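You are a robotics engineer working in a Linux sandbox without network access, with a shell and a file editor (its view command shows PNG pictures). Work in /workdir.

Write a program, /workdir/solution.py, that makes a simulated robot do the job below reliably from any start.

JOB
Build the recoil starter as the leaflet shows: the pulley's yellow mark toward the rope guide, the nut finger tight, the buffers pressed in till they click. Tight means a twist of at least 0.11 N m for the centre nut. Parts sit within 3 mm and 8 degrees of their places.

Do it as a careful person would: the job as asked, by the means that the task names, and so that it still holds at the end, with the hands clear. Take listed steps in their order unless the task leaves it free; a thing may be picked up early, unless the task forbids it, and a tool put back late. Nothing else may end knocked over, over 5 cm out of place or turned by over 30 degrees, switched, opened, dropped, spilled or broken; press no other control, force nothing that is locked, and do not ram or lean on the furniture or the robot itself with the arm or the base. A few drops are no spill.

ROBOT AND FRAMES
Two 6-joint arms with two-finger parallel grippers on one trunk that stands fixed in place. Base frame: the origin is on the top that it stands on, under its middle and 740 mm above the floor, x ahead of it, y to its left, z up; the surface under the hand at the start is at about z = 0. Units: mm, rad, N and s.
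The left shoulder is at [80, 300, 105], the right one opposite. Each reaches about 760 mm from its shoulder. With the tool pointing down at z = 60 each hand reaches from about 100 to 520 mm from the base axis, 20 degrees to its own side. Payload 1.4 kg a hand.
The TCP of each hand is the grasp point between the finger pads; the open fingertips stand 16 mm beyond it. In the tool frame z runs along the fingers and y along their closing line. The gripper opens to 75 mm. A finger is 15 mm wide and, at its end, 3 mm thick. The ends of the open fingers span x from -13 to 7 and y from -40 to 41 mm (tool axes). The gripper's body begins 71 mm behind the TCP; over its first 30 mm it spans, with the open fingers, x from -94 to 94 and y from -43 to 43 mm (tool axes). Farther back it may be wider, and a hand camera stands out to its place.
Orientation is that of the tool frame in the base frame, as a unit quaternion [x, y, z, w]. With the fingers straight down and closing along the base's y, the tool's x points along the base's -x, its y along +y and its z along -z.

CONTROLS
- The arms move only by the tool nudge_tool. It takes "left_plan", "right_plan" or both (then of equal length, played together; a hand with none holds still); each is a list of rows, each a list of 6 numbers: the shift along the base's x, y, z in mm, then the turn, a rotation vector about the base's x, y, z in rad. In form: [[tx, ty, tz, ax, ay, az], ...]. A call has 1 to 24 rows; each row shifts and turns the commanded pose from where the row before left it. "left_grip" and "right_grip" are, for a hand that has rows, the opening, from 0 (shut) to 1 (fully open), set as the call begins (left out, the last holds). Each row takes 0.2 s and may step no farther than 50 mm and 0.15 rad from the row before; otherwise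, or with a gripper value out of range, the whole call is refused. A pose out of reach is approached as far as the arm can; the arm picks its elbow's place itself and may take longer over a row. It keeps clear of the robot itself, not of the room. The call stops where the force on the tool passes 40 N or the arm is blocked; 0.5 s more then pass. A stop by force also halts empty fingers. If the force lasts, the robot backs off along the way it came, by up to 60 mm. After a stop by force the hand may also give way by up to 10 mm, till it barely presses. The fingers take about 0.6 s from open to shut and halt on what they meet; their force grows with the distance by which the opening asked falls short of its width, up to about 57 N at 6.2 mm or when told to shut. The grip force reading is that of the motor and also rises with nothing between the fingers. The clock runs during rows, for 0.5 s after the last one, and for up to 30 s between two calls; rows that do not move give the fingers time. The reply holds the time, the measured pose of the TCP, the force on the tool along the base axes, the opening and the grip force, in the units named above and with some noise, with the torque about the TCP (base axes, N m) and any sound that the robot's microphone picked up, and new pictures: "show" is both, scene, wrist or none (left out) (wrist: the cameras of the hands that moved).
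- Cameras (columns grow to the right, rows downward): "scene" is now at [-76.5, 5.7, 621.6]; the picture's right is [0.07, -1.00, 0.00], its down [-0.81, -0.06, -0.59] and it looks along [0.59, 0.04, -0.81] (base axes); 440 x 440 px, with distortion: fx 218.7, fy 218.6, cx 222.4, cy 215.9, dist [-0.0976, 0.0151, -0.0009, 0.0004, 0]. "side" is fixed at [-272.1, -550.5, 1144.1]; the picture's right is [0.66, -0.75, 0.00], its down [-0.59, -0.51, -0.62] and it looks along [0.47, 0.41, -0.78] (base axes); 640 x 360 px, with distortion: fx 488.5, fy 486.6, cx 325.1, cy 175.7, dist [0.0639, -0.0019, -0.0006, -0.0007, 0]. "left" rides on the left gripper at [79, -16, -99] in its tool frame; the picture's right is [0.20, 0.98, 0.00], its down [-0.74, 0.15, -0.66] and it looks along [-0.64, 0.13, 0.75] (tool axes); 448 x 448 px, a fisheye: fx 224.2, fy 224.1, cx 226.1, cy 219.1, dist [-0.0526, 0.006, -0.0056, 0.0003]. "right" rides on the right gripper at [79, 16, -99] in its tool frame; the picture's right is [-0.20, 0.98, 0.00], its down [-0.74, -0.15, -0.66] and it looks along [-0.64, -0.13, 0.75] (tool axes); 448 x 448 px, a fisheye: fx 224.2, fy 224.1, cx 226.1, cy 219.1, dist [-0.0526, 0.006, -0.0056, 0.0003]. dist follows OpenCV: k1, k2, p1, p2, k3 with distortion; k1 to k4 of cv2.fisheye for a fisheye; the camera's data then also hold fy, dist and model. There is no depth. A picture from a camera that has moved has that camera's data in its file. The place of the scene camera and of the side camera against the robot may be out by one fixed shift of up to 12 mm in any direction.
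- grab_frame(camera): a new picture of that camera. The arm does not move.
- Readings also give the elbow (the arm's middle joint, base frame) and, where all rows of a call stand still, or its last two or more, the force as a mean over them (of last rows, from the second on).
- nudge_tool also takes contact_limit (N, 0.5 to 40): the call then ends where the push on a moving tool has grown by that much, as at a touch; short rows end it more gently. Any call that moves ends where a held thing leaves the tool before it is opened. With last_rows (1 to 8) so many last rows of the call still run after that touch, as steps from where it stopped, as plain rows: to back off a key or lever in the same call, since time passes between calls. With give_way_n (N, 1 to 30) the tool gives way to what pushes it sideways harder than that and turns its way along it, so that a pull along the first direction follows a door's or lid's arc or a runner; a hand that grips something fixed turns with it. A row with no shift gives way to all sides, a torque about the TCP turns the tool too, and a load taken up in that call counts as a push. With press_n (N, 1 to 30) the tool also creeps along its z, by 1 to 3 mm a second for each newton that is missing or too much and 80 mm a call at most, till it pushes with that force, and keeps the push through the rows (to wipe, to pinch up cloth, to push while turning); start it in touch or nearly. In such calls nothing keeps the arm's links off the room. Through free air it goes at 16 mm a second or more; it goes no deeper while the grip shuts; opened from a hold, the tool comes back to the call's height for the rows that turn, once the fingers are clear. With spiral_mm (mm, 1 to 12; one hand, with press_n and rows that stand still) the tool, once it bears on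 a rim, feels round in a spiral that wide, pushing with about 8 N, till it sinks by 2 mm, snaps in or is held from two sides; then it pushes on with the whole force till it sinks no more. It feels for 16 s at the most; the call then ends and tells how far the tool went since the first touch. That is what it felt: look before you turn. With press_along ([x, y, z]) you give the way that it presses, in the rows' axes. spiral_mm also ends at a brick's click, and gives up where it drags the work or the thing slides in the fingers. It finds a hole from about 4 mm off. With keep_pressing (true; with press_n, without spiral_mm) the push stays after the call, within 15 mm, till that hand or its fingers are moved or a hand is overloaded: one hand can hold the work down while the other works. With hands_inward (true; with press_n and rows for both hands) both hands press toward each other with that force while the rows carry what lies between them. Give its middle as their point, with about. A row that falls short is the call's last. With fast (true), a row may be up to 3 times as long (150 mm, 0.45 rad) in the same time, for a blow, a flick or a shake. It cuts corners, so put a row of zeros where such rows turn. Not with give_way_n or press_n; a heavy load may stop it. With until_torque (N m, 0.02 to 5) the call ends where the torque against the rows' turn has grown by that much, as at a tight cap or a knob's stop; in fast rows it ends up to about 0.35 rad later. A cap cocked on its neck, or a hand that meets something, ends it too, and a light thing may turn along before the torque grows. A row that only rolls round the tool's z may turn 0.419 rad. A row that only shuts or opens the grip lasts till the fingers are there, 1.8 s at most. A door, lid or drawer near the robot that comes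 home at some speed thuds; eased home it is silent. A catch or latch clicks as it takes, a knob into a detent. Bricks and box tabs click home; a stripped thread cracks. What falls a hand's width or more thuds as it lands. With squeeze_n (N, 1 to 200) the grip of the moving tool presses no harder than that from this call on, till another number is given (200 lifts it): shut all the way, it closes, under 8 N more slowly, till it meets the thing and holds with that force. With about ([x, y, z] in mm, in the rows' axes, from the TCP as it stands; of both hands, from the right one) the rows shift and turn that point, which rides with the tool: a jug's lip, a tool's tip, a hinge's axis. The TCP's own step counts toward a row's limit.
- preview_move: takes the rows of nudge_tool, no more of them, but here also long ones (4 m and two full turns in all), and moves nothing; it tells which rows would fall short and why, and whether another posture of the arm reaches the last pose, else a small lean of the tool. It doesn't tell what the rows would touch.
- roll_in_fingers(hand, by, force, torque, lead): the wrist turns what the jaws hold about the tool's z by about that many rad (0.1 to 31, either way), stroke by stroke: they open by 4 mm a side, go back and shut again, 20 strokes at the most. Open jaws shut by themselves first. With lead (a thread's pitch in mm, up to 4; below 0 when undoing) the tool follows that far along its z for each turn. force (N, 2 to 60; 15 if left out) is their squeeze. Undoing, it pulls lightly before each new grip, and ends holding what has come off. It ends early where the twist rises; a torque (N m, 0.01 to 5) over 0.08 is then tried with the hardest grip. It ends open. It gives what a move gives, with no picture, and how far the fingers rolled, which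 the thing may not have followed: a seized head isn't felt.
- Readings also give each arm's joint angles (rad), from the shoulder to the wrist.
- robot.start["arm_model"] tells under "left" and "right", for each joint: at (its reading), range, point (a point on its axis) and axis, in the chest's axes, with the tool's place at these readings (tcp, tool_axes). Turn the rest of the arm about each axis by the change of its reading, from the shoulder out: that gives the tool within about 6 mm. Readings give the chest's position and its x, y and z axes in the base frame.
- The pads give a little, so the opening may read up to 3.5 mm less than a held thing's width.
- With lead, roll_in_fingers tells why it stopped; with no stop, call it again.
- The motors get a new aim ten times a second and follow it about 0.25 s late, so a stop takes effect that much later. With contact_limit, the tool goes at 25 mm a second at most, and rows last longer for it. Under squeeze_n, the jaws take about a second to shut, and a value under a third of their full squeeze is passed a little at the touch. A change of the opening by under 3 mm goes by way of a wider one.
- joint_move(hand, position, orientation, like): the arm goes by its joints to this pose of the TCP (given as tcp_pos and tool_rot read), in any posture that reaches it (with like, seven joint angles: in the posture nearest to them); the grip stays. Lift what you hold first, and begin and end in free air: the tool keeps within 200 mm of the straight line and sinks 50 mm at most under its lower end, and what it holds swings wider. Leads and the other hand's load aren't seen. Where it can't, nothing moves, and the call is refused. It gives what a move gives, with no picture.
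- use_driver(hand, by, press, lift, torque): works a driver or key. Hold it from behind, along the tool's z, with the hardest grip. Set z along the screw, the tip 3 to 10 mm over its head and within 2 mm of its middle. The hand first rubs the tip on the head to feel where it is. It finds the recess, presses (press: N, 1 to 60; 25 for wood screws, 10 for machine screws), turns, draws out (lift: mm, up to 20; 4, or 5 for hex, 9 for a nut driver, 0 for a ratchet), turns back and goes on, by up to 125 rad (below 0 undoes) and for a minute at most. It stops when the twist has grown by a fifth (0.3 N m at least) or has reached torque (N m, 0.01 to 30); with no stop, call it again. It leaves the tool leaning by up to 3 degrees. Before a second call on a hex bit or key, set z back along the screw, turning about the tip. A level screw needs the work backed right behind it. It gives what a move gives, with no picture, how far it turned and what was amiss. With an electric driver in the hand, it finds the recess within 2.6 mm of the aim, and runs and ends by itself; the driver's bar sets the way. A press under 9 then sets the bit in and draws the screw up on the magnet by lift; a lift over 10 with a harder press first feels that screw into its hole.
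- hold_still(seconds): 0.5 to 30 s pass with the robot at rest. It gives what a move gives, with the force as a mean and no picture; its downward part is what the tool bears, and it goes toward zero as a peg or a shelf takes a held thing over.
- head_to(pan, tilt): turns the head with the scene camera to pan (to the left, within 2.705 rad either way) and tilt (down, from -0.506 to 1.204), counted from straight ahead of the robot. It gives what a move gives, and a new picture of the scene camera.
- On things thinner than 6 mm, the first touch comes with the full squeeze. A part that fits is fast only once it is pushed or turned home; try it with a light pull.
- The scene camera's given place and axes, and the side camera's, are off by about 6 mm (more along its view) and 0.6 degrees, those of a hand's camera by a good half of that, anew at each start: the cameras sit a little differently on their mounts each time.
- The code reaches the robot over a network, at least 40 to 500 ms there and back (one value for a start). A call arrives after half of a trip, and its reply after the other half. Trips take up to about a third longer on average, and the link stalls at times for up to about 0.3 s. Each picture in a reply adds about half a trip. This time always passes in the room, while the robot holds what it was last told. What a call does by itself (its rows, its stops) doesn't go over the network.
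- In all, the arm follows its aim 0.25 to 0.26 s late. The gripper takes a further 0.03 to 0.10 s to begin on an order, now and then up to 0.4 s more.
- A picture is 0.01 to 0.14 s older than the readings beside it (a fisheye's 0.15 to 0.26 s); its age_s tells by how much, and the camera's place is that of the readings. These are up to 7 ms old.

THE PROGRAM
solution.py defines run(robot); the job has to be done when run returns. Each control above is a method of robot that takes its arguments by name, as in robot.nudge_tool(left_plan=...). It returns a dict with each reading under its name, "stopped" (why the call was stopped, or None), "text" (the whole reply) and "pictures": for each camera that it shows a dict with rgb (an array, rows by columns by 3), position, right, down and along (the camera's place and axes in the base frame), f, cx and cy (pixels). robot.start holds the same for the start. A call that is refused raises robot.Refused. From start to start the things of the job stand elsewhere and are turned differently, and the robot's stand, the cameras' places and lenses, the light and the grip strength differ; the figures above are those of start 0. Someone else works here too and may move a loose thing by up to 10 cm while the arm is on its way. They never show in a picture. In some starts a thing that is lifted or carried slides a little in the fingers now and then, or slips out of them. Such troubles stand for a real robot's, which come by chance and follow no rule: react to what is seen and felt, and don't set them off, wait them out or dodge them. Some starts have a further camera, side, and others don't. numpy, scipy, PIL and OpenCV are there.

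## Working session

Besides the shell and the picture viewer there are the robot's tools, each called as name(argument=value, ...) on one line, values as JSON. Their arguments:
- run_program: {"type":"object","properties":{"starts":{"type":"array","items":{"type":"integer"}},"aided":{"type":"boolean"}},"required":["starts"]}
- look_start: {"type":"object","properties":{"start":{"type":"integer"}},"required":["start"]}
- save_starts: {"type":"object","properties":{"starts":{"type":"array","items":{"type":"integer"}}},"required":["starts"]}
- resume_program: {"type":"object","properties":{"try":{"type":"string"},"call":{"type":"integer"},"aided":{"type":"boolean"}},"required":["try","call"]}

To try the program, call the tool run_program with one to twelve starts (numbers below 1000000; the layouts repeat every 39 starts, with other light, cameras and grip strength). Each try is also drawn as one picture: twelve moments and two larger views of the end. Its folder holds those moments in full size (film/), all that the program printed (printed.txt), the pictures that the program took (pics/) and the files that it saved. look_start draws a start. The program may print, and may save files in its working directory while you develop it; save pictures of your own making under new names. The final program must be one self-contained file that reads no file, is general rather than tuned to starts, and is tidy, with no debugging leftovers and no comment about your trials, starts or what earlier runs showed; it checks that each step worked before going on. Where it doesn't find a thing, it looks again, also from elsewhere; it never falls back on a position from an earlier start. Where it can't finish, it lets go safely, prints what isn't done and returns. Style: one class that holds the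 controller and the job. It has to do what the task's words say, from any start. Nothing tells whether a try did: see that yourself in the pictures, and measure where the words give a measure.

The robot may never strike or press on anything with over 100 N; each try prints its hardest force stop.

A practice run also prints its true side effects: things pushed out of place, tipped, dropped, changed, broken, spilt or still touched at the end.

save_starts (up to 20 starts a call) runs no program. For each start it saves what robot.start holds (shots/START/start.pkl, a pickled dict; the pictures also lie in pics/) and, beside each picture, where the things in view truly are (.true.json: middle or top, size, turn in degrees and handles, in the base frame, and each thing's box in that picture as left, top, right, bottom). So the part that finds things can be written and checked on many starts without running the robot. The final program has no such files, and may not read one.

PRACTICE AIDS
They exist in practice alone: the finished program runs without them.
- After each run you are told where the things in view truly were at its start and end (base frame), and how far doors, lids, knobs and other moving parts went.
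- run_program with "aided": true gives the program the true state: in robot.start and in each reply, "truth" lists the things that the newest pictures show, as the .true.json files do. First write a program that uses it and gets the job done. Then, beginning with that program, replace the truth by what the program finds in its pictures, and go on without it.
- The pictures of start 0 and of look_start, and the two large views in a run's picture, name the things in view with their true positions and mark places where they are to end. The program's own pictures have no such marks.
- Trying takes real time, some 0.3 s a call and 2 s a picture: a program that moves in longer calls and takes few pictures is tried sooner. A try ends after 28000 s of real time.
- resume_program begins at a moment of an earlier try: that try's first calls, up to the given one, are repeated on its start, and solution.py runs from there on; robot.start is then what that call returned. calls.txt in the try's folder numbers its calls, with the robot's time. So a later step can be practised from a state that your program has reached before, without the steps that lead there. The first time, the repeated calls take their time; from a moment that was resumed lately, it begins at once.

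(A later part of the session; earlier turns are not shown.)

View /workdir/runs/051_start314/film.png

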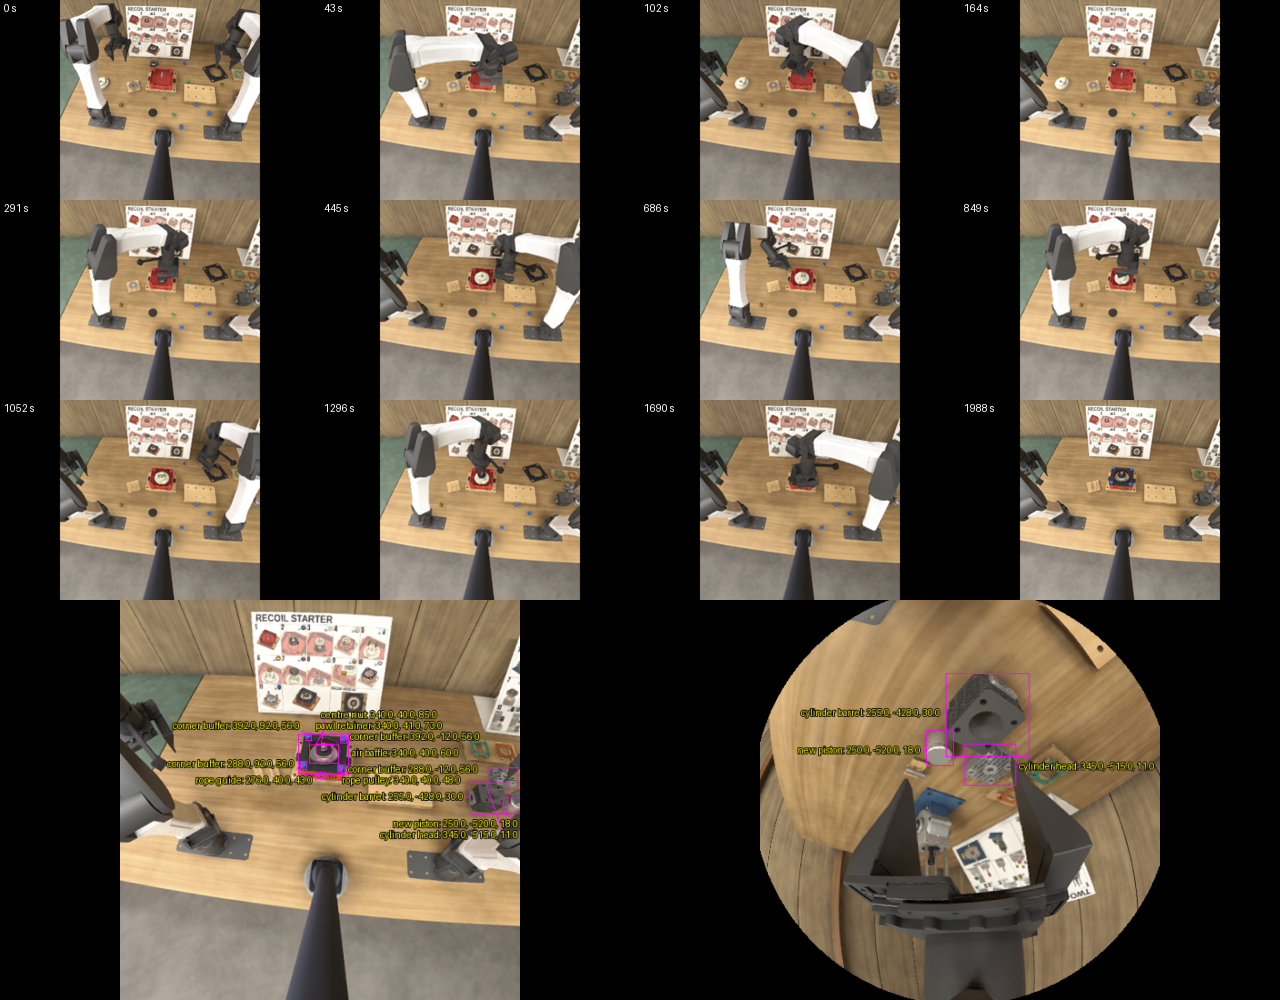

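run_program(starts=[339,340,341,342,343,344,345,346,347,348,349,350])

```text
start 339: the program ran to its end; ended at 4132 s after 2078 calls; force stops 0; side effects: none; picture: runs/052_start339/film.png
truly, at the start (base frame, mm): spring cassette middle [254.0, 430.0, 6.0], turned -7.0 degrees; spring cover disc middle [259.0, 254.0, 19.0], turned -125.0 degrees; rope pulley middle [479.0, 161.0, 13.0], turned 6.0 degrees; pawl middle [130.0, 49.0, 4.0], turned -96.0 degrees; pawl middle [189.0, 125.0, 4.0], turned -79.0 degrees; pawl retainer middle [456.0, 327.0, 6.0], turned 119.0 degrees; rope guide middle [162.0, 277.0, 9.0], turned -29.0 degrees; air baffle middle [439.0, -198.0, 13.0], turned 10.0 degrees; centre nut middle [379.0, -156.0, 17.0], turned 136.0 degrees; corner buffer middle [463.0, 74.0, 11.0], turned 151.0 degrees; corner buffer middle [199.0, -18.0, 11.0], turned -164.0 degrees; corner buffer middle [400.0, -84.0, 11.0], turned 139.0 degrees; corner buffer middle [33.0, -75.0, 11.0], turned 162.0 degrees; base gasket middle [450.0, -410.0, 19.0], turned -90.0 degrees; shim board middle [259.0, 254.0, 9.0], turned -125.0 degrees; cylinder barrel middle [255.0, -378.0, 30.0], turned -90.0 degrees
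truly, at the end (base frame, mm): spring cassette middle [340.0, 87.0, 28.0], turned -91.0 degrees; spring cover disc middle [313.0, 403.0, 1.0], turned -5.0 degrees; rope pulley middle [340.0, 90.0, 46.0], turned -90.0 degrees; pawl middle [334.0, 108.0, 57.0], turned 89.0 degrees; pawl middle [346.0, 73.0, 57.0], turned -89.0 degrees; pawl retainer middle [340.0, 90.0, 73.0], turned -130.0 degrees; rope guide middle [276.0, 90.0, 43.0], turned 91.0 degrees; air baffle middle [341.0, 90.0, 60.0], turned -90.0 degrees; centre nut middle [340.0, 90.0, 85.0], turned -4.0 degrees; corner buffer middle [288.0, 142.0, 56.0], turned 139.0 degrees; corner buffer middle [392.0, 38.0, 56.0], turned -135.0 degrees; corner buffer middle [288.0, 38.0, 56.0], turned 149.0 degrees; corner buffer middle [392.0, 142.0, 56.0], turned 94.0 degrees; cylinder barrel middle [255.0, -378.0, 30.0], turned -90.0 degrees; new piston middle [250.0, -470.0, 18.0], turned -90.0 degrees; piston pin middle [245.0, -542.0, 16.0], turned -90.0 degrees

start 340: the program ran to its end; ended at 1760 s after 1071 calls; force stops 0; side effects: none; picture: runs/052_start340/film.png
truly, at the start (base frame, mm): spring cassette middle [132.0, -124.0, 6.0], turned 137.0 degrees; spring cover disc middle [248.0, 14.0, 19.0], turned -118.0 degrees; rope pulley middle [366.0, 136.0, 13.0], turned 107.0 degrees; pawl middle [425.0, -327.0, 4.0], turned 81.0 degrees; pawl middle [331.0, -539.0, 4.0], turned 114.0 degrees; friction bush middle [468.0, -319.0, 5.0], turned -66.0 degrees; pawl retainer middle [134.0, 130.0, 6.0], turned 147.0 degrees; rope guide middle [204.0, 114.0, 9.0], turned -138.0 degrees; air baffle middle [453.0, -441.0, 8.0], turned -92.0 degrees; centre nut middle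 [245.0, -201.0, 6.0], turned 140.0 degrees; corner buffer middle [229.0, -131.0, 11.0], turned -93.0 degrees; corner buffer middle [256.0, -542.0, 11.0], turned 121.0 degrees; corner buffer middle [111.0, -468.0, 11.0], turned -102.0 degrees; corner buffer middle [476.0, -228.0, 11.0], turned -68.0 degrees; starter parts board middle [275.0, -385.0, 12.0], turned -90.0 degrees; starter leaflet middle [629.0, -99.0, 133.0], turned -86.0 degrees
truly, at the end (base frame, mm): spring cassette middle [340.0, -164.0, 28.0], turned -91.0 degrees; spring cover disc middle [340.0, -160.0, 34.0], turned 5.0 degrees; rope pulley middle [340.0, -160.0, 48.0], turned -90.0 degrees; pawl middle [347.0, -176.0, 58.0], turned -89.0 degrees; friction bush middle [340.0, -160.0, 62.0], turned -51.0 degrees; pawl retainer middle [339.0, -160.0, 73.0], turned -68.0 degrees; rope guide middle [276.0, -160.0, 43.0], turned -91.0 degrees; air baffle middle [340.0, -160.0, 60.0], turned 0.0 degrees; centre nut middle [340.0, -160.0, 85.0], turned 135.0 degrees; corner buffer middle [288.0, -212.0, 56.0], turned 75.0 degrees; corner buffer middle [392.0, -212.0, 56.0], turned 26.0 degrees; corner buffer middle [392.0, -108.0, 56.0], turned 156.0 degrees; corner buffer middle [288.0, -108.0, 56.0], turned 146.0 degrees; starter parts board middle [275.0, -385.0, 12.0], turned -90.0 degrees; cylinder barrel middle [255.0, -628.0, 30.0], turned -90.0 degrees; new piston middle [250.0, -720.0, 18.0], turned -90.0 degrees

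start 341: the program ran to its end; ended at 2103 s after 1068 calls; force stops 0; side effects: none; picture: runs/052_start341/film.png
truly, at the start (base frame, mm): spring cassette middle [118.0, -46.0, 6.0], turned -8.0 degrees; spring cover disc middle [260.0, 105.0, 19.0], turned -90.0 degrees; rope pulley middle [158.0, 174.0, 13.0], turned 167.0 degrees; pawl middle [475.0, -27.0, 4.0], turned -47.0 degrees; pawl middle [162.0, -164.0, 4.0], turned 120.0 degrees; friction bush middle [521.0, -309.0, 5.0], turned -23.0 degrees; pawl retainer middle [191.0, -125.0, 6.0], turned -90.0 degrees; rope guide middle [391.0, 129.0, 9.0], turned 21.0 degrees; air baffle middle [472.0, -392.0, 8.0], turned 70.0 degrees; centre nut middle [437.0, -283.0, 6.0], turned 44.0 degrees; corner buffer middle [231.0, 9.0, 11.0], turned 60.0 degrees; corner buffer middle [503.0, -140.0, 11.0], turned -157.0 degrees; corner buffer middle [258.0, -406.0, 11.0], turned 95.0 degrees; corner buffer middle [231.0, -56.0, 11.0], turned -170.0 degrees; starter parts board middle [275.0, -285.0, 12.0], turned -90.0 degrees; shim board middle [260.0, 105.0, 9.0], turned -90.0 degrees
truly, at the end (base frame, mm): spring cassette middle [340.0, -63.0, 28.0], turned -89.0 degrees; spring cover disc middle [340.0, -60.0, 34.0], turned -107.0 degrees; rope pulley middle [340.0, -60.0, 48.0], turned -89.0 degrees; pawl middle [346.0, -76.0, 58.0], turned -85.0 degrees; pawl middle [334.0, -43.0, 58.0], turned 94.0 degrees; friction bush middle [340.0, -60.0, 62.0], turned 176.0 degrees; pawl retainer middle [340.0, -60.0, 73.0], turned 75.0 degrees; rope guide middle [276.0, -60.0, 43.0], turned -89.0 degrees; air baffle middle [340.0, -60.0, 60.0], turned 90.0 degrees; centre nut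 middle [340.0, -60.0, 85.0], turned -121.0 degrees; corner buffer middle [392.0, -112.0, 56.0], turned -170.0 degrees; corner buffer middle [288.0, -112.0, 56.0], turned -129.0 degrees; corner buffer middle [288.0, -8.0, 56.0], turned -140.0 degrees; corner buffer middle [392.0, -8.0, 56.0], turned 65.0 degrees; cylinder barrel middle [255.0, -528.0, 30.0], turned -90.0 degrees; starter parts board middle [275.0, -285.0, 12.0], turned -90.0 degrees

start 342: the program ran to its end; ended at 2323 s after 1279 calls; force stops 0; side effects: none; picture: runs/052_start342/film.png
truly, at the start (base frame, mm): spring cassette middle [241.0, 365.0, 6.0], turned -27.0 degrees; spring cover disc middle [368.0, 263.0, 19.0], turned -61.0 degrees; rope pulley middle [416.0, 413.0, 13.0], turned 38.0 degrees; pawl middle [236.0, 3.0, 4.0], turned 139.0 degrees; pawl middle [424.0, -86.0, 4.0], turned 130.0 degrees; friction bush middle [346.0, -129.0, 5.0], turned -52.0 degrees; pawl retainer middle [128.0, 134.0, 6.0], turned 65.0 degrees; rope guide middle [183.0, 197.0, 9.0], turned 19.0 degrees; air baffle middle [443.0, -207.0, 8.0], turned -108.0 degrees; centre nut middle [409.0, -254.0, 10.0], turned 43.0 degrees; corner buffer middle [270.0, 231.0, 11.0], turned 99.0 degrees; corner buffer middle [466.0, 42.0, 11.0], turned 98.0 degrees; corner buffer middle [214.0, 62.0, 11.0], turned -104.0 degrees; corner buffer middle [182.0, -191.0, 11.0], turned 114.0 degrees; shim board middle [368.0, 263.0, 9.0], turned -61.0 degrees; base gasket middle [450.0, -460.0, 19.0], turned -90.0 degrees
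truly, at the end (base frame, mm): spring cassette middle [340.0, 37.0, 28.0], turned -90.0 degrees; spring cover disc middle [340.0, 40.0, 34.0], turned 120.0 degrees; rope pulley middle [340.0, 40.0, 48.0], turned -92.0 degrees; pawl middle [334.0, 57.0, 58.0], turned 89.0 degrees; pawl middle [346.0, 24.0, 58.0], turned -90.0 degrees; friction bush middle [340.0, 40.0, 62.0], turned 41.0 degrees; pawl retainer middle [340.0, 40.0, 73.0], turned -48.0 degrees; rope guide middle [276.0, 40.0, 43.0], turned -90.0 degrees; air baffle middle [340.0, 39.0, 60.0], turned -90.0 degrees; centre nut middle [340.0, 40.0, 85.0], turned -132.0 degrees; corner buffer middle [392.0, 92.0, 56.0], turned 153.0 degrees; corner buffer middle [288.0, 92.0, 56.0], turned 84.0 degrees; corner buffer middle [288.0, -12.0, 56.0], turned -120.0 degrees; corner buffer middle [392.0, -12.0, 56.0], turned -58.0 degrees; cylinder barrel middle [255.0, -428.0, 30.0], turned -90.0 degrees; new piston middle [250.0, -520.0, 18.0], turned -90.0 degrees

start 343: the program ran to its end; ended at 3381 s after 1651 calls; force stops 0; side effects: none; picture: runs/052_start343/film.png
truly, at the start (base frame, mm): spring cassette middle [154.0, 228.0, 6.0], turned 119.0 degrees; spring cover disc middle [126.0, 114.0, 19.0], turned -73.0 degrees; rope pulley middle [326.0, 355.0, 13.0], turned 178.0 degrees; pawl middle [424.0, 47.0, 4.0], turned 1.0 degrees; pawl middle [113.0, -105.0, 4.0], turned -46.0 degrees; friction bush middle [194.0, -89.0, 9.0], turned 0.0 degrees; pawl retainer middle [392.0, -59.0, 6.0], turned -67.0 degrees; rope guide middle [352.0, 187.0, 9.0], turned 112.0 degrees; air baffle middle [394.0, -205.0, 8.0], turned -174.0 degrees; centre nut middle [350.0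, -262.0, 8.0], turned 166.0 degrees; corner buffer middle [410.0, -377.0, 11.0], turned 152.0 degrees; corner buffer middle [203.0, -313.0, 11.0], turned -52.0 degrees; corner buffer middle [449.0, -62.0, 11.0], turned 106.0 degrees; corner buffer middle [150.0, -15.0, 11.0], turned 28.0 degrees; base gasket middle [400.0, -460.0, 19.0], turned -90.0 degrees; starter parts board middle [225.0, -185.0, 12.0], turned -90.0 degrees
truly, at the end (base frame, mm): spring cassette middle [290.0, 37.0, 28.0], turned -92.0 degrees; spring cover disc middle [290.0, 40.0, 34.0], turned -92.0 degrees; rope pulley middle [290.0, 40.0, 48.0], turned -122.0 degrees; pawl middle [286.0, 23.0, 58.0], turned -118.0 degrees; pawl middle [293.0, 58.0, 58.0], turned 58.0 degrees; friction bush middle [290.0, 40.0, 62.0], turned 95.0 degrees; pawl retainer middle [290.0, 40.0, 73.0], turned -65.0 degrees; rope guide middle [352.0, 187.0, 9.0], turned 112.0 degrees; air baffle middle [394.0, -204.0, 8.0], turned -174.0 degrees; centre nut middle [306.0, 86.0, 29.0], turned 57.0 degrees; corner buffer middle [410.0, -377.0, 11.0], turned 152.0 degrees; corner buffer middle [203.0, -313.0, 11.0], turned -52.0 degrees; corner buffer middle [449.0, -62.0, 11.0], turned 106.0 degrees; corner buffer middle [150.0, -15.0, 11.0], turned 28.0 degrees; cylinder barrel middle [205.0, -428.0, 30.0], turned -90.0 degrees; new piston middle [200.0, -520.0, 18.0], turned -90.0 degrees
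Not finished: no nut is to be found. Still to be fitted: nut, guide, baffle, buffer.

start 344: the program ran to its end; ended at 1991 s after 1106 calls; force stops 0; side effects: none; picture: runs/052_start344/film.png
truly, at the start (base frame, mm): spring cassette middle [359.0, 345.0, 6.0], turned -44.0 degrees; spring cover disc middle [178.0, 263.0, 19.0], turned -71.0 degrees; rope pulley middle [177.0, 157.0, 13.0], turned 4.0 degrees; pawl middle [141.0, -163.0, 4.0], turned 38.0 degrees; pawl middle [149.0, 48.0, 4.0], turned -92.0 degrees; friction bush middle [478.0, -154.0, 20.0], turned -78.0 degrees; pawl retainer middle [482.0, 404.0, 6.0], turned -98.0 degrees; rope guide middle [196.0, 411.0, 9.0], turned 10.0 degrees; air baffle middle [498.0, -196.0, 8.0], turned 49.0 degrees; centre nut middle [245.0, 41.0, 7.0], turned 91.0 degrees; corner buffer middle [179.0, -211.0, 11.0], turned 68.0 degrees; corner buffer middle [472.0, -51.0, 11.0], turned 35.0 degrees; corner buffer middle [121.0, -79.0, 11.0], turned -129.0 degrees; corner buffer middle [480.0, 152.0, 11.0], turned -79.0 degrees; base gasket middle [450.0, -360.0, 19.0], turned -90.0 degrees; gasket board middle [450.0, -405.0, 9.0], turned -90.0 degrees
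truly, at the end (base frame, mm): spring cassette middle [340.0, 136.0, 28.0], turned -90.0 degrees; spring cover disc middle [341.0, 140.0, 34.0], turned 79.0 degrees; rope pulley middle [340.0, 140.0, 48.0], turned -88.0 degrees; pawl middle [333.0, 156.0, 58.0], turned 92.0 degrees; pawl middle [347.0, 123.0, 58.0], turned -86.0 degrees; pawl retainer middle [340.0, 140.0, 73.0], turned -138.0 degrees; rope guide middle [276.0, 140.0, 43.0], turned -89.0 degrees; air baffle middle [340.0, 140.0, 60.0], turned 90.0 degrees; centre nut middle [340.0, 140.0, 85.0], turned 124.0 degrees; corner buffer middle [288.0, 192.0, 56.0], turned 113.0 degrees; corner buffer middle [392.0, 88.0, 56.0], turned -83.0 degrees; corner buffer middle [392.0, 192.0, 56.0], turned -58.0 degrees; corner buffer middle [288.0, 88.0, 56.0], turned 61.0 degrees; new piston middle [250.0, -420.0, 18.0], turned -90.0 degrees; piston pin middle [245.0, -492.0, 16.0], turned -90.0 degrees; cylinder barrel middle [255.0, -328.0, 30.0], turned -90.0 degrees

start 345: the program ran to its end; ended at 1909 s after 1174 calls; force stops 0; side effects: none; picture: runs/052_start345/film.png
truly, at the start (base frame, mm): spring cassette middle [104.0, 139.0, 6.0], turned 95.0 degrees; spring cover disc middle [295.0, 235.0, 19.0], turned -88.0 degrees; rope pulley middle [368.0, 417.0, 13.0], turned 118.0 degrees; pawl middle [390.0, -18.0, 4.0], turned -47.0 degrees; pawl middle [222.0, -5.0, 4.0], turned 36.0 degrees; friction bush middle [257.0, 117.0, 5.0], turned -180.0 degrees; pawl retainer middle [183.0, 164.0, 6.0], turned 95.0 degrees; rope guide middle [405.0, 247.0, 9.0], turned 147.0 degrees; air baffle middle [437.0, -148.0, 8.0], turned -87.0 degrees; centre nut middle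 [194.0, -16.0, 6.0], turned 12.0 degrees; corner buffer middle [455.0, 229.0, 11.0], turned 57.0 degrees; corner buffer middle [387.0, -279.0, 11.0], turned 45.0 degrees; corner buffer middle [178.0, 106.0, 11.0], turned -65.0 degrees; corner buffer middle [217.0, -275.0, 11.0], turned 101.0 degrees; shim board middle [295.0, 235.0, 9.0], turned -88.0 degrees; base gasket middle [450.0, -410.0, 19.0], turned -90.0 degrees
truly, at the end (base frame, mm): spring cassette middle [340.0, 87.0, 28.0], turned -91.0 degrees; spring cover disc middle [340.0, 90.0, 34.0], turned 93.0 degrees; rope pulley middle [340.0, 90.0, 48.0], turned -90.0 degrees; pawl middle [345.0, 73.0, 58.0], turned -88.0 degrees; pawl middle [333.0, 106.0, 58.0], turned 90.0 degrees; friction bush middle [340.0, 90.0, 62.0], turned -57.0 degrees; pawl retainer middle [340.0, 90.0, 73.0], turned -111.0 degrees; rope guide middle [276.0, 90.0, 43.0], turned 91.0 degrees; air baffle middle [339.0, 90.0, 60.0], turned -90.0 degrees; centre nut middle [340.0, 90.0, 85.0], turned -33.0 degrees; corner buffer middle [288.0, 142.0, 56.0], turned -165.0 degrees; corner buffer middle [392.0, 38.0, 56.0], turned 103.0 degrees; corner buffer middle [288.0, 38.0, 56.0], turned -91.0 degrees; corner buffer middle [392.0, 142.0, 56.0], turned 128.0 degrees; cylinder barrel middle [255.0, -378.0, 30.0], turned -90.0 degrees; new piston middle [250.0, -470.0, 18.0], turned -90.0 degrees

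start 346: the program ran to its end; ended at 2496 s after 1240 calls; force stops 0; side effects: none; picture: runs/052_start346/film.png
truly, at the start (base frame, mm): spring cassette middle [176.0, 207.0, 6.0], turned 113.0 degrees; spring cover disc middle [119.0, 7.0, 19.0], turned -114.0 degrees; rope pulley middle [330.0, 116.0, 13.0], turned 97.0 degrees; pawl middle [406.0, -49.0, 4.0], turned -8.0 degrees; pawl middle [96.0, -65.0, 4.0], turned -100.0 degrees; friction bush middle [282.0, -439.0, 5.0], turned -176.0 degrees; pawl retainer middle [407.0, -12.0, 6.0], turned 41.0 degrees; rope guide middle [432.0, -118.0, 9.0], turned -37.0 degrees; air baffle middle [404.0, -320.0, 8.0], turned -79.0 degrees; centre nut middle [201.0, -100.0, 6.0], turned -75.0 degrees; corner buffer middle [186.0, -224.0, 11.0], turned -153.0 degrees; corner buffer middle [204.0, 7.0, 11.0], turned -5.0 degrees; corner buffer middle [401.0, -190.0, 11.0], turned -108.0 degrees; corner buffer middle [129.0, -298.0, 11.0], turned 88.0 degrees; starter parts board middle [225.0, -335.0, 12.0], turned -90.0 degrees; starter leaflet middle [597.0, -136.0, 133.0], turned -90.0 degrees
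truly, at the end (base frame, mm): spring cassette middle [290.0, -113.0, 28.0], turned -90.0 degrees; spring cover disc middle [290.0, -110.0, 34.0], turned 122.0 degrees; rope pulley middle [290.0, -110.0, 48.0], turned -91.0 degrees; pawl middle [296.0, -127.0, 58.0], turned -90.0 degrees; pawl middle [285.0, -94.0, 58.0], turned 91.0 degrees; pawl retainer middle [290.0, -110.0, 73.0], turned 33.0 degrees; rope guide middle [226.0, -110.0, 43.0], turned 89.0 degrees; air baffle middle [289.0, -110.0, 60.0], turned 0.0 degrees; centre nut middle [290.0, -110.0, 85.0], turned 118.0 degrees; corner buffer middle [342.0, -58.0, 56.0], turned -39.0 degrees; corner buffer middle [238.0, -162.0, 56.0], turned -144.0 degrees; corner buffer middle [238.0, -58.0, 56.0], turned 78.0 degrees; corner buffer middle [342.0, -162.0, 56.0], turned 33.0 degrees; starter parts board middle [225.0, -335.0, 12.0], turned -90.0 degrees; cylinder barrel middle [205.0, -578.0, 30.0], turned -90.0 degrees; new piston middle [200.0, -670.0, 18.0], turned -90.0 degrees

start 347: the program ran to its end; ended at 2078 s after 1231 calls; force stops 0; side effects: none; picture: runs/052_start347/film.png
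truly, at the start (base frame, mm): spring cassette middle [170.0, 392.0, 6.0], turned 42.0 degrees; spring cover disc middle [242.0, 289.0, 19.0], turned -94.0 degrees; rope pulley middle [466.0, 433.0, 13.0], turned -30.0 degrees; pawl middle [400.0, 31.0, 4.0], turned -41.0 degrees; pawl middle [332.0, 285.0, 4.0], turned 49.0 degrees; friction bush middle [450.0, -66.0, 8.0], turned -58.0 degrees; pawl retainer middle [420.0, 285.0, 6.0], turned -51.0 degrees; rope guide middle [159.0, 278.0, 9.0], turned -9.0 degrees; air baffle middle [447.0, -124.0, 8.0], turned -79.0 degrees; centre nut middle [413.0, -178.0, 10.0], turned 160.0 degrees; corner buffer middle [502.0, 83.0, 11.0], turned 96.0 degrees; corner buffer middle [160.0, 116.0, 11.0], turned 148.0 degrees; corner buffer middle [426.0, 161.0, 11.0], turned 138.0 degrees; corner buffer middle [164.0, -74.0, 11.0], turned 89.0 degrees; base gasket middle [450.0, -360.0, 19.0], turned -90.0 degrees; gasket board middle [450.0, -405.0, 9.0], turned -90.0 degrees
truly, at the end (base frame, mm): spring cassette middle [340.0, 137.0, 28.0], turned -91.0 degrees; spring cover disc middle [340.0, 140.0, 34.0], turned -34.0 degrees; rope pulley middle [340.0, 140.0, 48.0], turned -89.0 degrees; pawl middle [334.0, 157.0, 58.0], turned 87.0 degrees; pawl middle [346.0, 123.0, 58.0], turned -89.0 degrees; friction bush middle [340.0, 140.0, 62.0], turned -42.0 degrees; pawl retainer middle [340.0, 140.0, 73.0], turned 180.0 degrees; rope guide middle [276.0, 140.0, 43.0], turned -90.0 degrees; air baffle middle [340.0, 140.0, 60.0], turned 0.0 degrees; centre nut middle [340.0, 140.0, 85.0], turned -85.0 degrees; corner buffer middle [288.0, 88.0, 56.0], turned 103.0 degrees; corner buffer middle [392.0, 192.0, 56.0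], turned -63.0 degrees; corner buffer middle [392.0, 88.0, 56.0], turned -5.0 degrees; corner buffer middle [288.0, 192.0, 56.0], turned -54.0 degrees; new piston middle [250.0, -420.0, 18.0], turned -90.0 degrees; piston pin middle [245.0, -492.0, 16.0], turned -90.0 degrees

start 348: the program ran to its end; ended at 2126 s after 1052 calls; force stops 0; side effects: none; picture: runs/052_start348/film.png
truly, at the start (base frame, mm): spring cassette middle [378.0, 123.0, 6.0], turned -41.0 degrees; spring cover disc middle [232.0, 135.0, 19.0], turned -125.0 degrees; rope pulley middle [506.0, 225.0, 13.0], turned -135.0 degrees; pawl middle [398.0, -148.0, 4.0], turned -119.0 degrees; pawl middle [277.0, -499.0, 4.0], turned -20.0 degrees; friction bush middle [270.0, -363.0, 23.0], turned 126.0 degrees; pawl retainer middle [148.0, -75.0, 6.0], turned 95.0 degrees; rope guide middle [425.0, -47.0, 9.0], turned -156.0 degrees; air baffle middle [374.0, -363.0, 8.0], turned -7.0 degrees; centre nut middle [394.0, -369.0, 6.0], turned -111.0 degrees; corner buffer middle [312.0, 42.0, 11.0], turned 112.0 degrees; corner buffer middle [144.0, 113.0, 11.0], turned -84.0 degrees; corner buffer middle [125.0, -147.0, 11.0], turned 73.0 degrees; corner buffer middle [125.0, -196.0, 11.0], turned -47.0 degrees; starter parts board middle [225.0, -285.0, 12.0], turned -90.0 degrees; starter leaflet middle [584.0, -138.0, 133.0], turned -94.0 degrees
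truly, at the end (base frame, mm): spring cassette middle [290.0, -63.0, 28.0], turned -90.0 degrees; spring cover disc middle [290.0, -60.0, 34.0], turned -157.0 degrees; rope pulley middle [290.0, -60.0, 48.0], turned -89.0 degrees; pawl middle [283.0, -43.0, 58.0], turned 90.0 degrees; friction bush middle [290.0, -60.0, 62.0], turned 55.0 degrees; pawl retainer middle [290.0, -60.0, 73.0], turned -60.0 degrees; rope guide middle [226.0, -60.0, 43.0], turned -90.0 degrees; air baffle middle [290.0, -60.0, 60.0], turned 0.0 degrees; centre nut middle [290.0, -60.0, 85.0], turned 180.0 degrees; corner buffer middle [342.0, -112.0, 56.0], turned -27.0 degrees; corner buffer middle [342.0, -8.0, 56.0], turned -118.0 degrees; corner buffer middle [238.0, -112.0, 56.0], turned -95.0 degrees; corner buffer middle [238.0, -8.0, 56.0], turned 78.0 degrees; cylinder barrel middle [205.0, -528.0, 30.0], turned -90.0 degrees; starter parts board middle [225.0, -285.0, 12.0], turned -90.0 degrees; new piston middle [200.0, -620.0, 18.0], turned -90.0 degrees

start 349: the program ran to its end; ended at 2121 s after 1216 calls; force stops 0; side effects: none; picture: runs/052_start349/film.png
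truly, at the start (base frame, mm): spring cassette middle [158.0, 95.0, 6.0], turned -128.0 degrees; spring cover disc middle [224.0, 256.0, 19.0], turned -114.0 degrees; rope pulley middle [223.0, 363.0, 13.0], turned 179.0 degrees; pawl middle [73.0, -153.0, 4.0], turned 50.0 degrees; pawl middle [132.0, 194.0, 4.0], turned 89.0 degrees; friction bush middle [396.0, -81.0, 5.0], turned 19.0 degrees; pawl retainer middle [408.0, 242.0, 6.0], turned 100.0 degrees; rope guide middle [407.0, 39.0, 9.0], turned 143.0 degrees; air baffle middle [376.0, -273.0, 8.0], turned -87.0 degrees; centre nut middle [228.0, -70.0, 24.0], turned -25.0 degrees; corner buffer middle [158.0, 8.0, 11.0], turned -96.0 degrees; corner buffer middle [433.0, 160.0, 11.0], turned 13.0 degrees; corner buffer middle [305.0, -44.0, 11.0], turned 85.0 degrees; corner buffer middle [399.0, 19.0, 11.0], turned -31.0 degrees; base gasket middle [400.0, -410.0, 19.0], turned -90.0 degrees; gasket board middle [400.0, -455.0, 9.0], turned -90.0 degrees
truly, at the end (base frame, mm): spring cassette middle [290.0, 87.0, 28.0], turned -90.0 degrees; spring cover disc middle [290.0, 90.0, 34.0], turned -10.0 degrees; rope pulley middle [290.0, 90.0, 48.0], turned -90.0 degrees; pawl middle [284.0, 106.0, 58.0], turned 91.0 degrees; pawl middle [296.0, 73.0, 58.0], turned -88.0 degrees; friction bush middle [290.0, 90.0, 62.0], turned 92.0 degrees; pawl retainer middle [290.0, 90.0, 73.0], turned 81.0 degrees; rope guide middle [226.0, 90.0, 43.0], turned -88.0 degrees; air baffle middle [289.0, 90.0, 60.0], turned 0.0 degrees; centre nut middle [290.0, 90.0, 85.0], turned 2.0 degrees; corner buffer middle [238.0, 142.0, 56.0], turned 27.0 degrees; corner buffer middle [342.0, 142.0, 56.0], turned 147.0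 degrees; corner buffer middle [238.0, 38.0, 56.0], turned 103.0 degrees; corner buffer middle [342.0, 38.0, 56.0], turned 48.0 degrees; cylinder barrel middle [205.0, -378.0, 30.0], turned -90.0 degrees; new piston middle [200.0, -470.0, 18.0], turned -90.0 degrees

start 350: the program ran to its end; ended at 2120 s after 1206 calls; force stops 0; side effects: none; picture: runs/052_start350/film.png
truly, at the start (base frame, mm): spring cassette middle [165.0, -36.0, 6.0], turned 121.0 degrees; spring cover disc middle [286.0, 154.0, 19.0], turned -103.0 degrees; rope pulley middle [318.0, 289.0, 13.0], turned 150.0 degrees; pawl middle [196.0, -99.0, 4.0], turned -171.0 degrees; pawl middle [179.0, -239.0, 4.0], turned -122.0 degrees; friction bush middle [350.0, -339.0, 5.0], turned 147.0 degrees; pawl retainer middle [487.0, 130.0, 6.0], turned -150.0 degrees; rope guide middle [392.0, 164.0, 9.0], turned 29.0 degrees; air baffle middle [462.0, -190.0, 8.0], turned -5.0 degrees; centre nut middle [408.0, -107.0, 6.0], turned 49.0 degrees; corner buffer middle [427.0, -49.0, 11.0], turned -116.0 degrees; corner buffer middle [115.0, -144.0, 11.0], turned -136.0 degrees; corner buffer middle [503.0, -74.0, 11.0], turned -92.0 degrees; corner buffer middle [295.0, -374.0, 11.0], turned -89.0 degrees; starter parts board middle [275.0, -235.0, 12.0], turned -90.0 degrees; shim board middle [286.0, 154.0, 9.0], turned -103.0 degrees
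truly, at the end (base frame, mm): spring cassette middle [340.0, -13.0, 28.0], turned -91.0 degrees; spring cover disc middle [340.0, -10.0, 34.0], turned -43.0 degrees; rope pulley middle [340.0, -10.0, 48.0], turned -91.0 degrees; pawl middle [334.0, 7.0, 58.0], turned 91.0 degrees; pawl middle [346.0, -27.0, 58.0], turned -89.0 degrees; friction bush middle [340.0, -10.0, 62.0], turned 120.0 degrees; pawl retainer middle [340.0, -10.0, 73.0], turned 16.0 degrees; rope guide middle [276.0, -10.0, 43.0], turned -89.0 degrees; air baffle middle [340.0, -10.0, 60.0], turned 1.0 degrees; centre nut middle [340.0, -10.0, 85.0], turned 48.0 degrees; corner buffer middle [288.0, 42.0, 56.0], turned 68.0 degrees; corner buffer middle [392.0, 42.0, 56.0], turned -82.0 degrees; corner buffer middle [288.0, -62.0, 56.0], turned -66.0 degrees; corner buffer middle [392.0, -62.0, 56.0], turned 119.0 degrees; cylinder barrel middle [255.0, -478.0, 30.0], turned -90.0 degrees; new piston middle [250.0, -570.0, 18.0], turned -90.0 degrees
```

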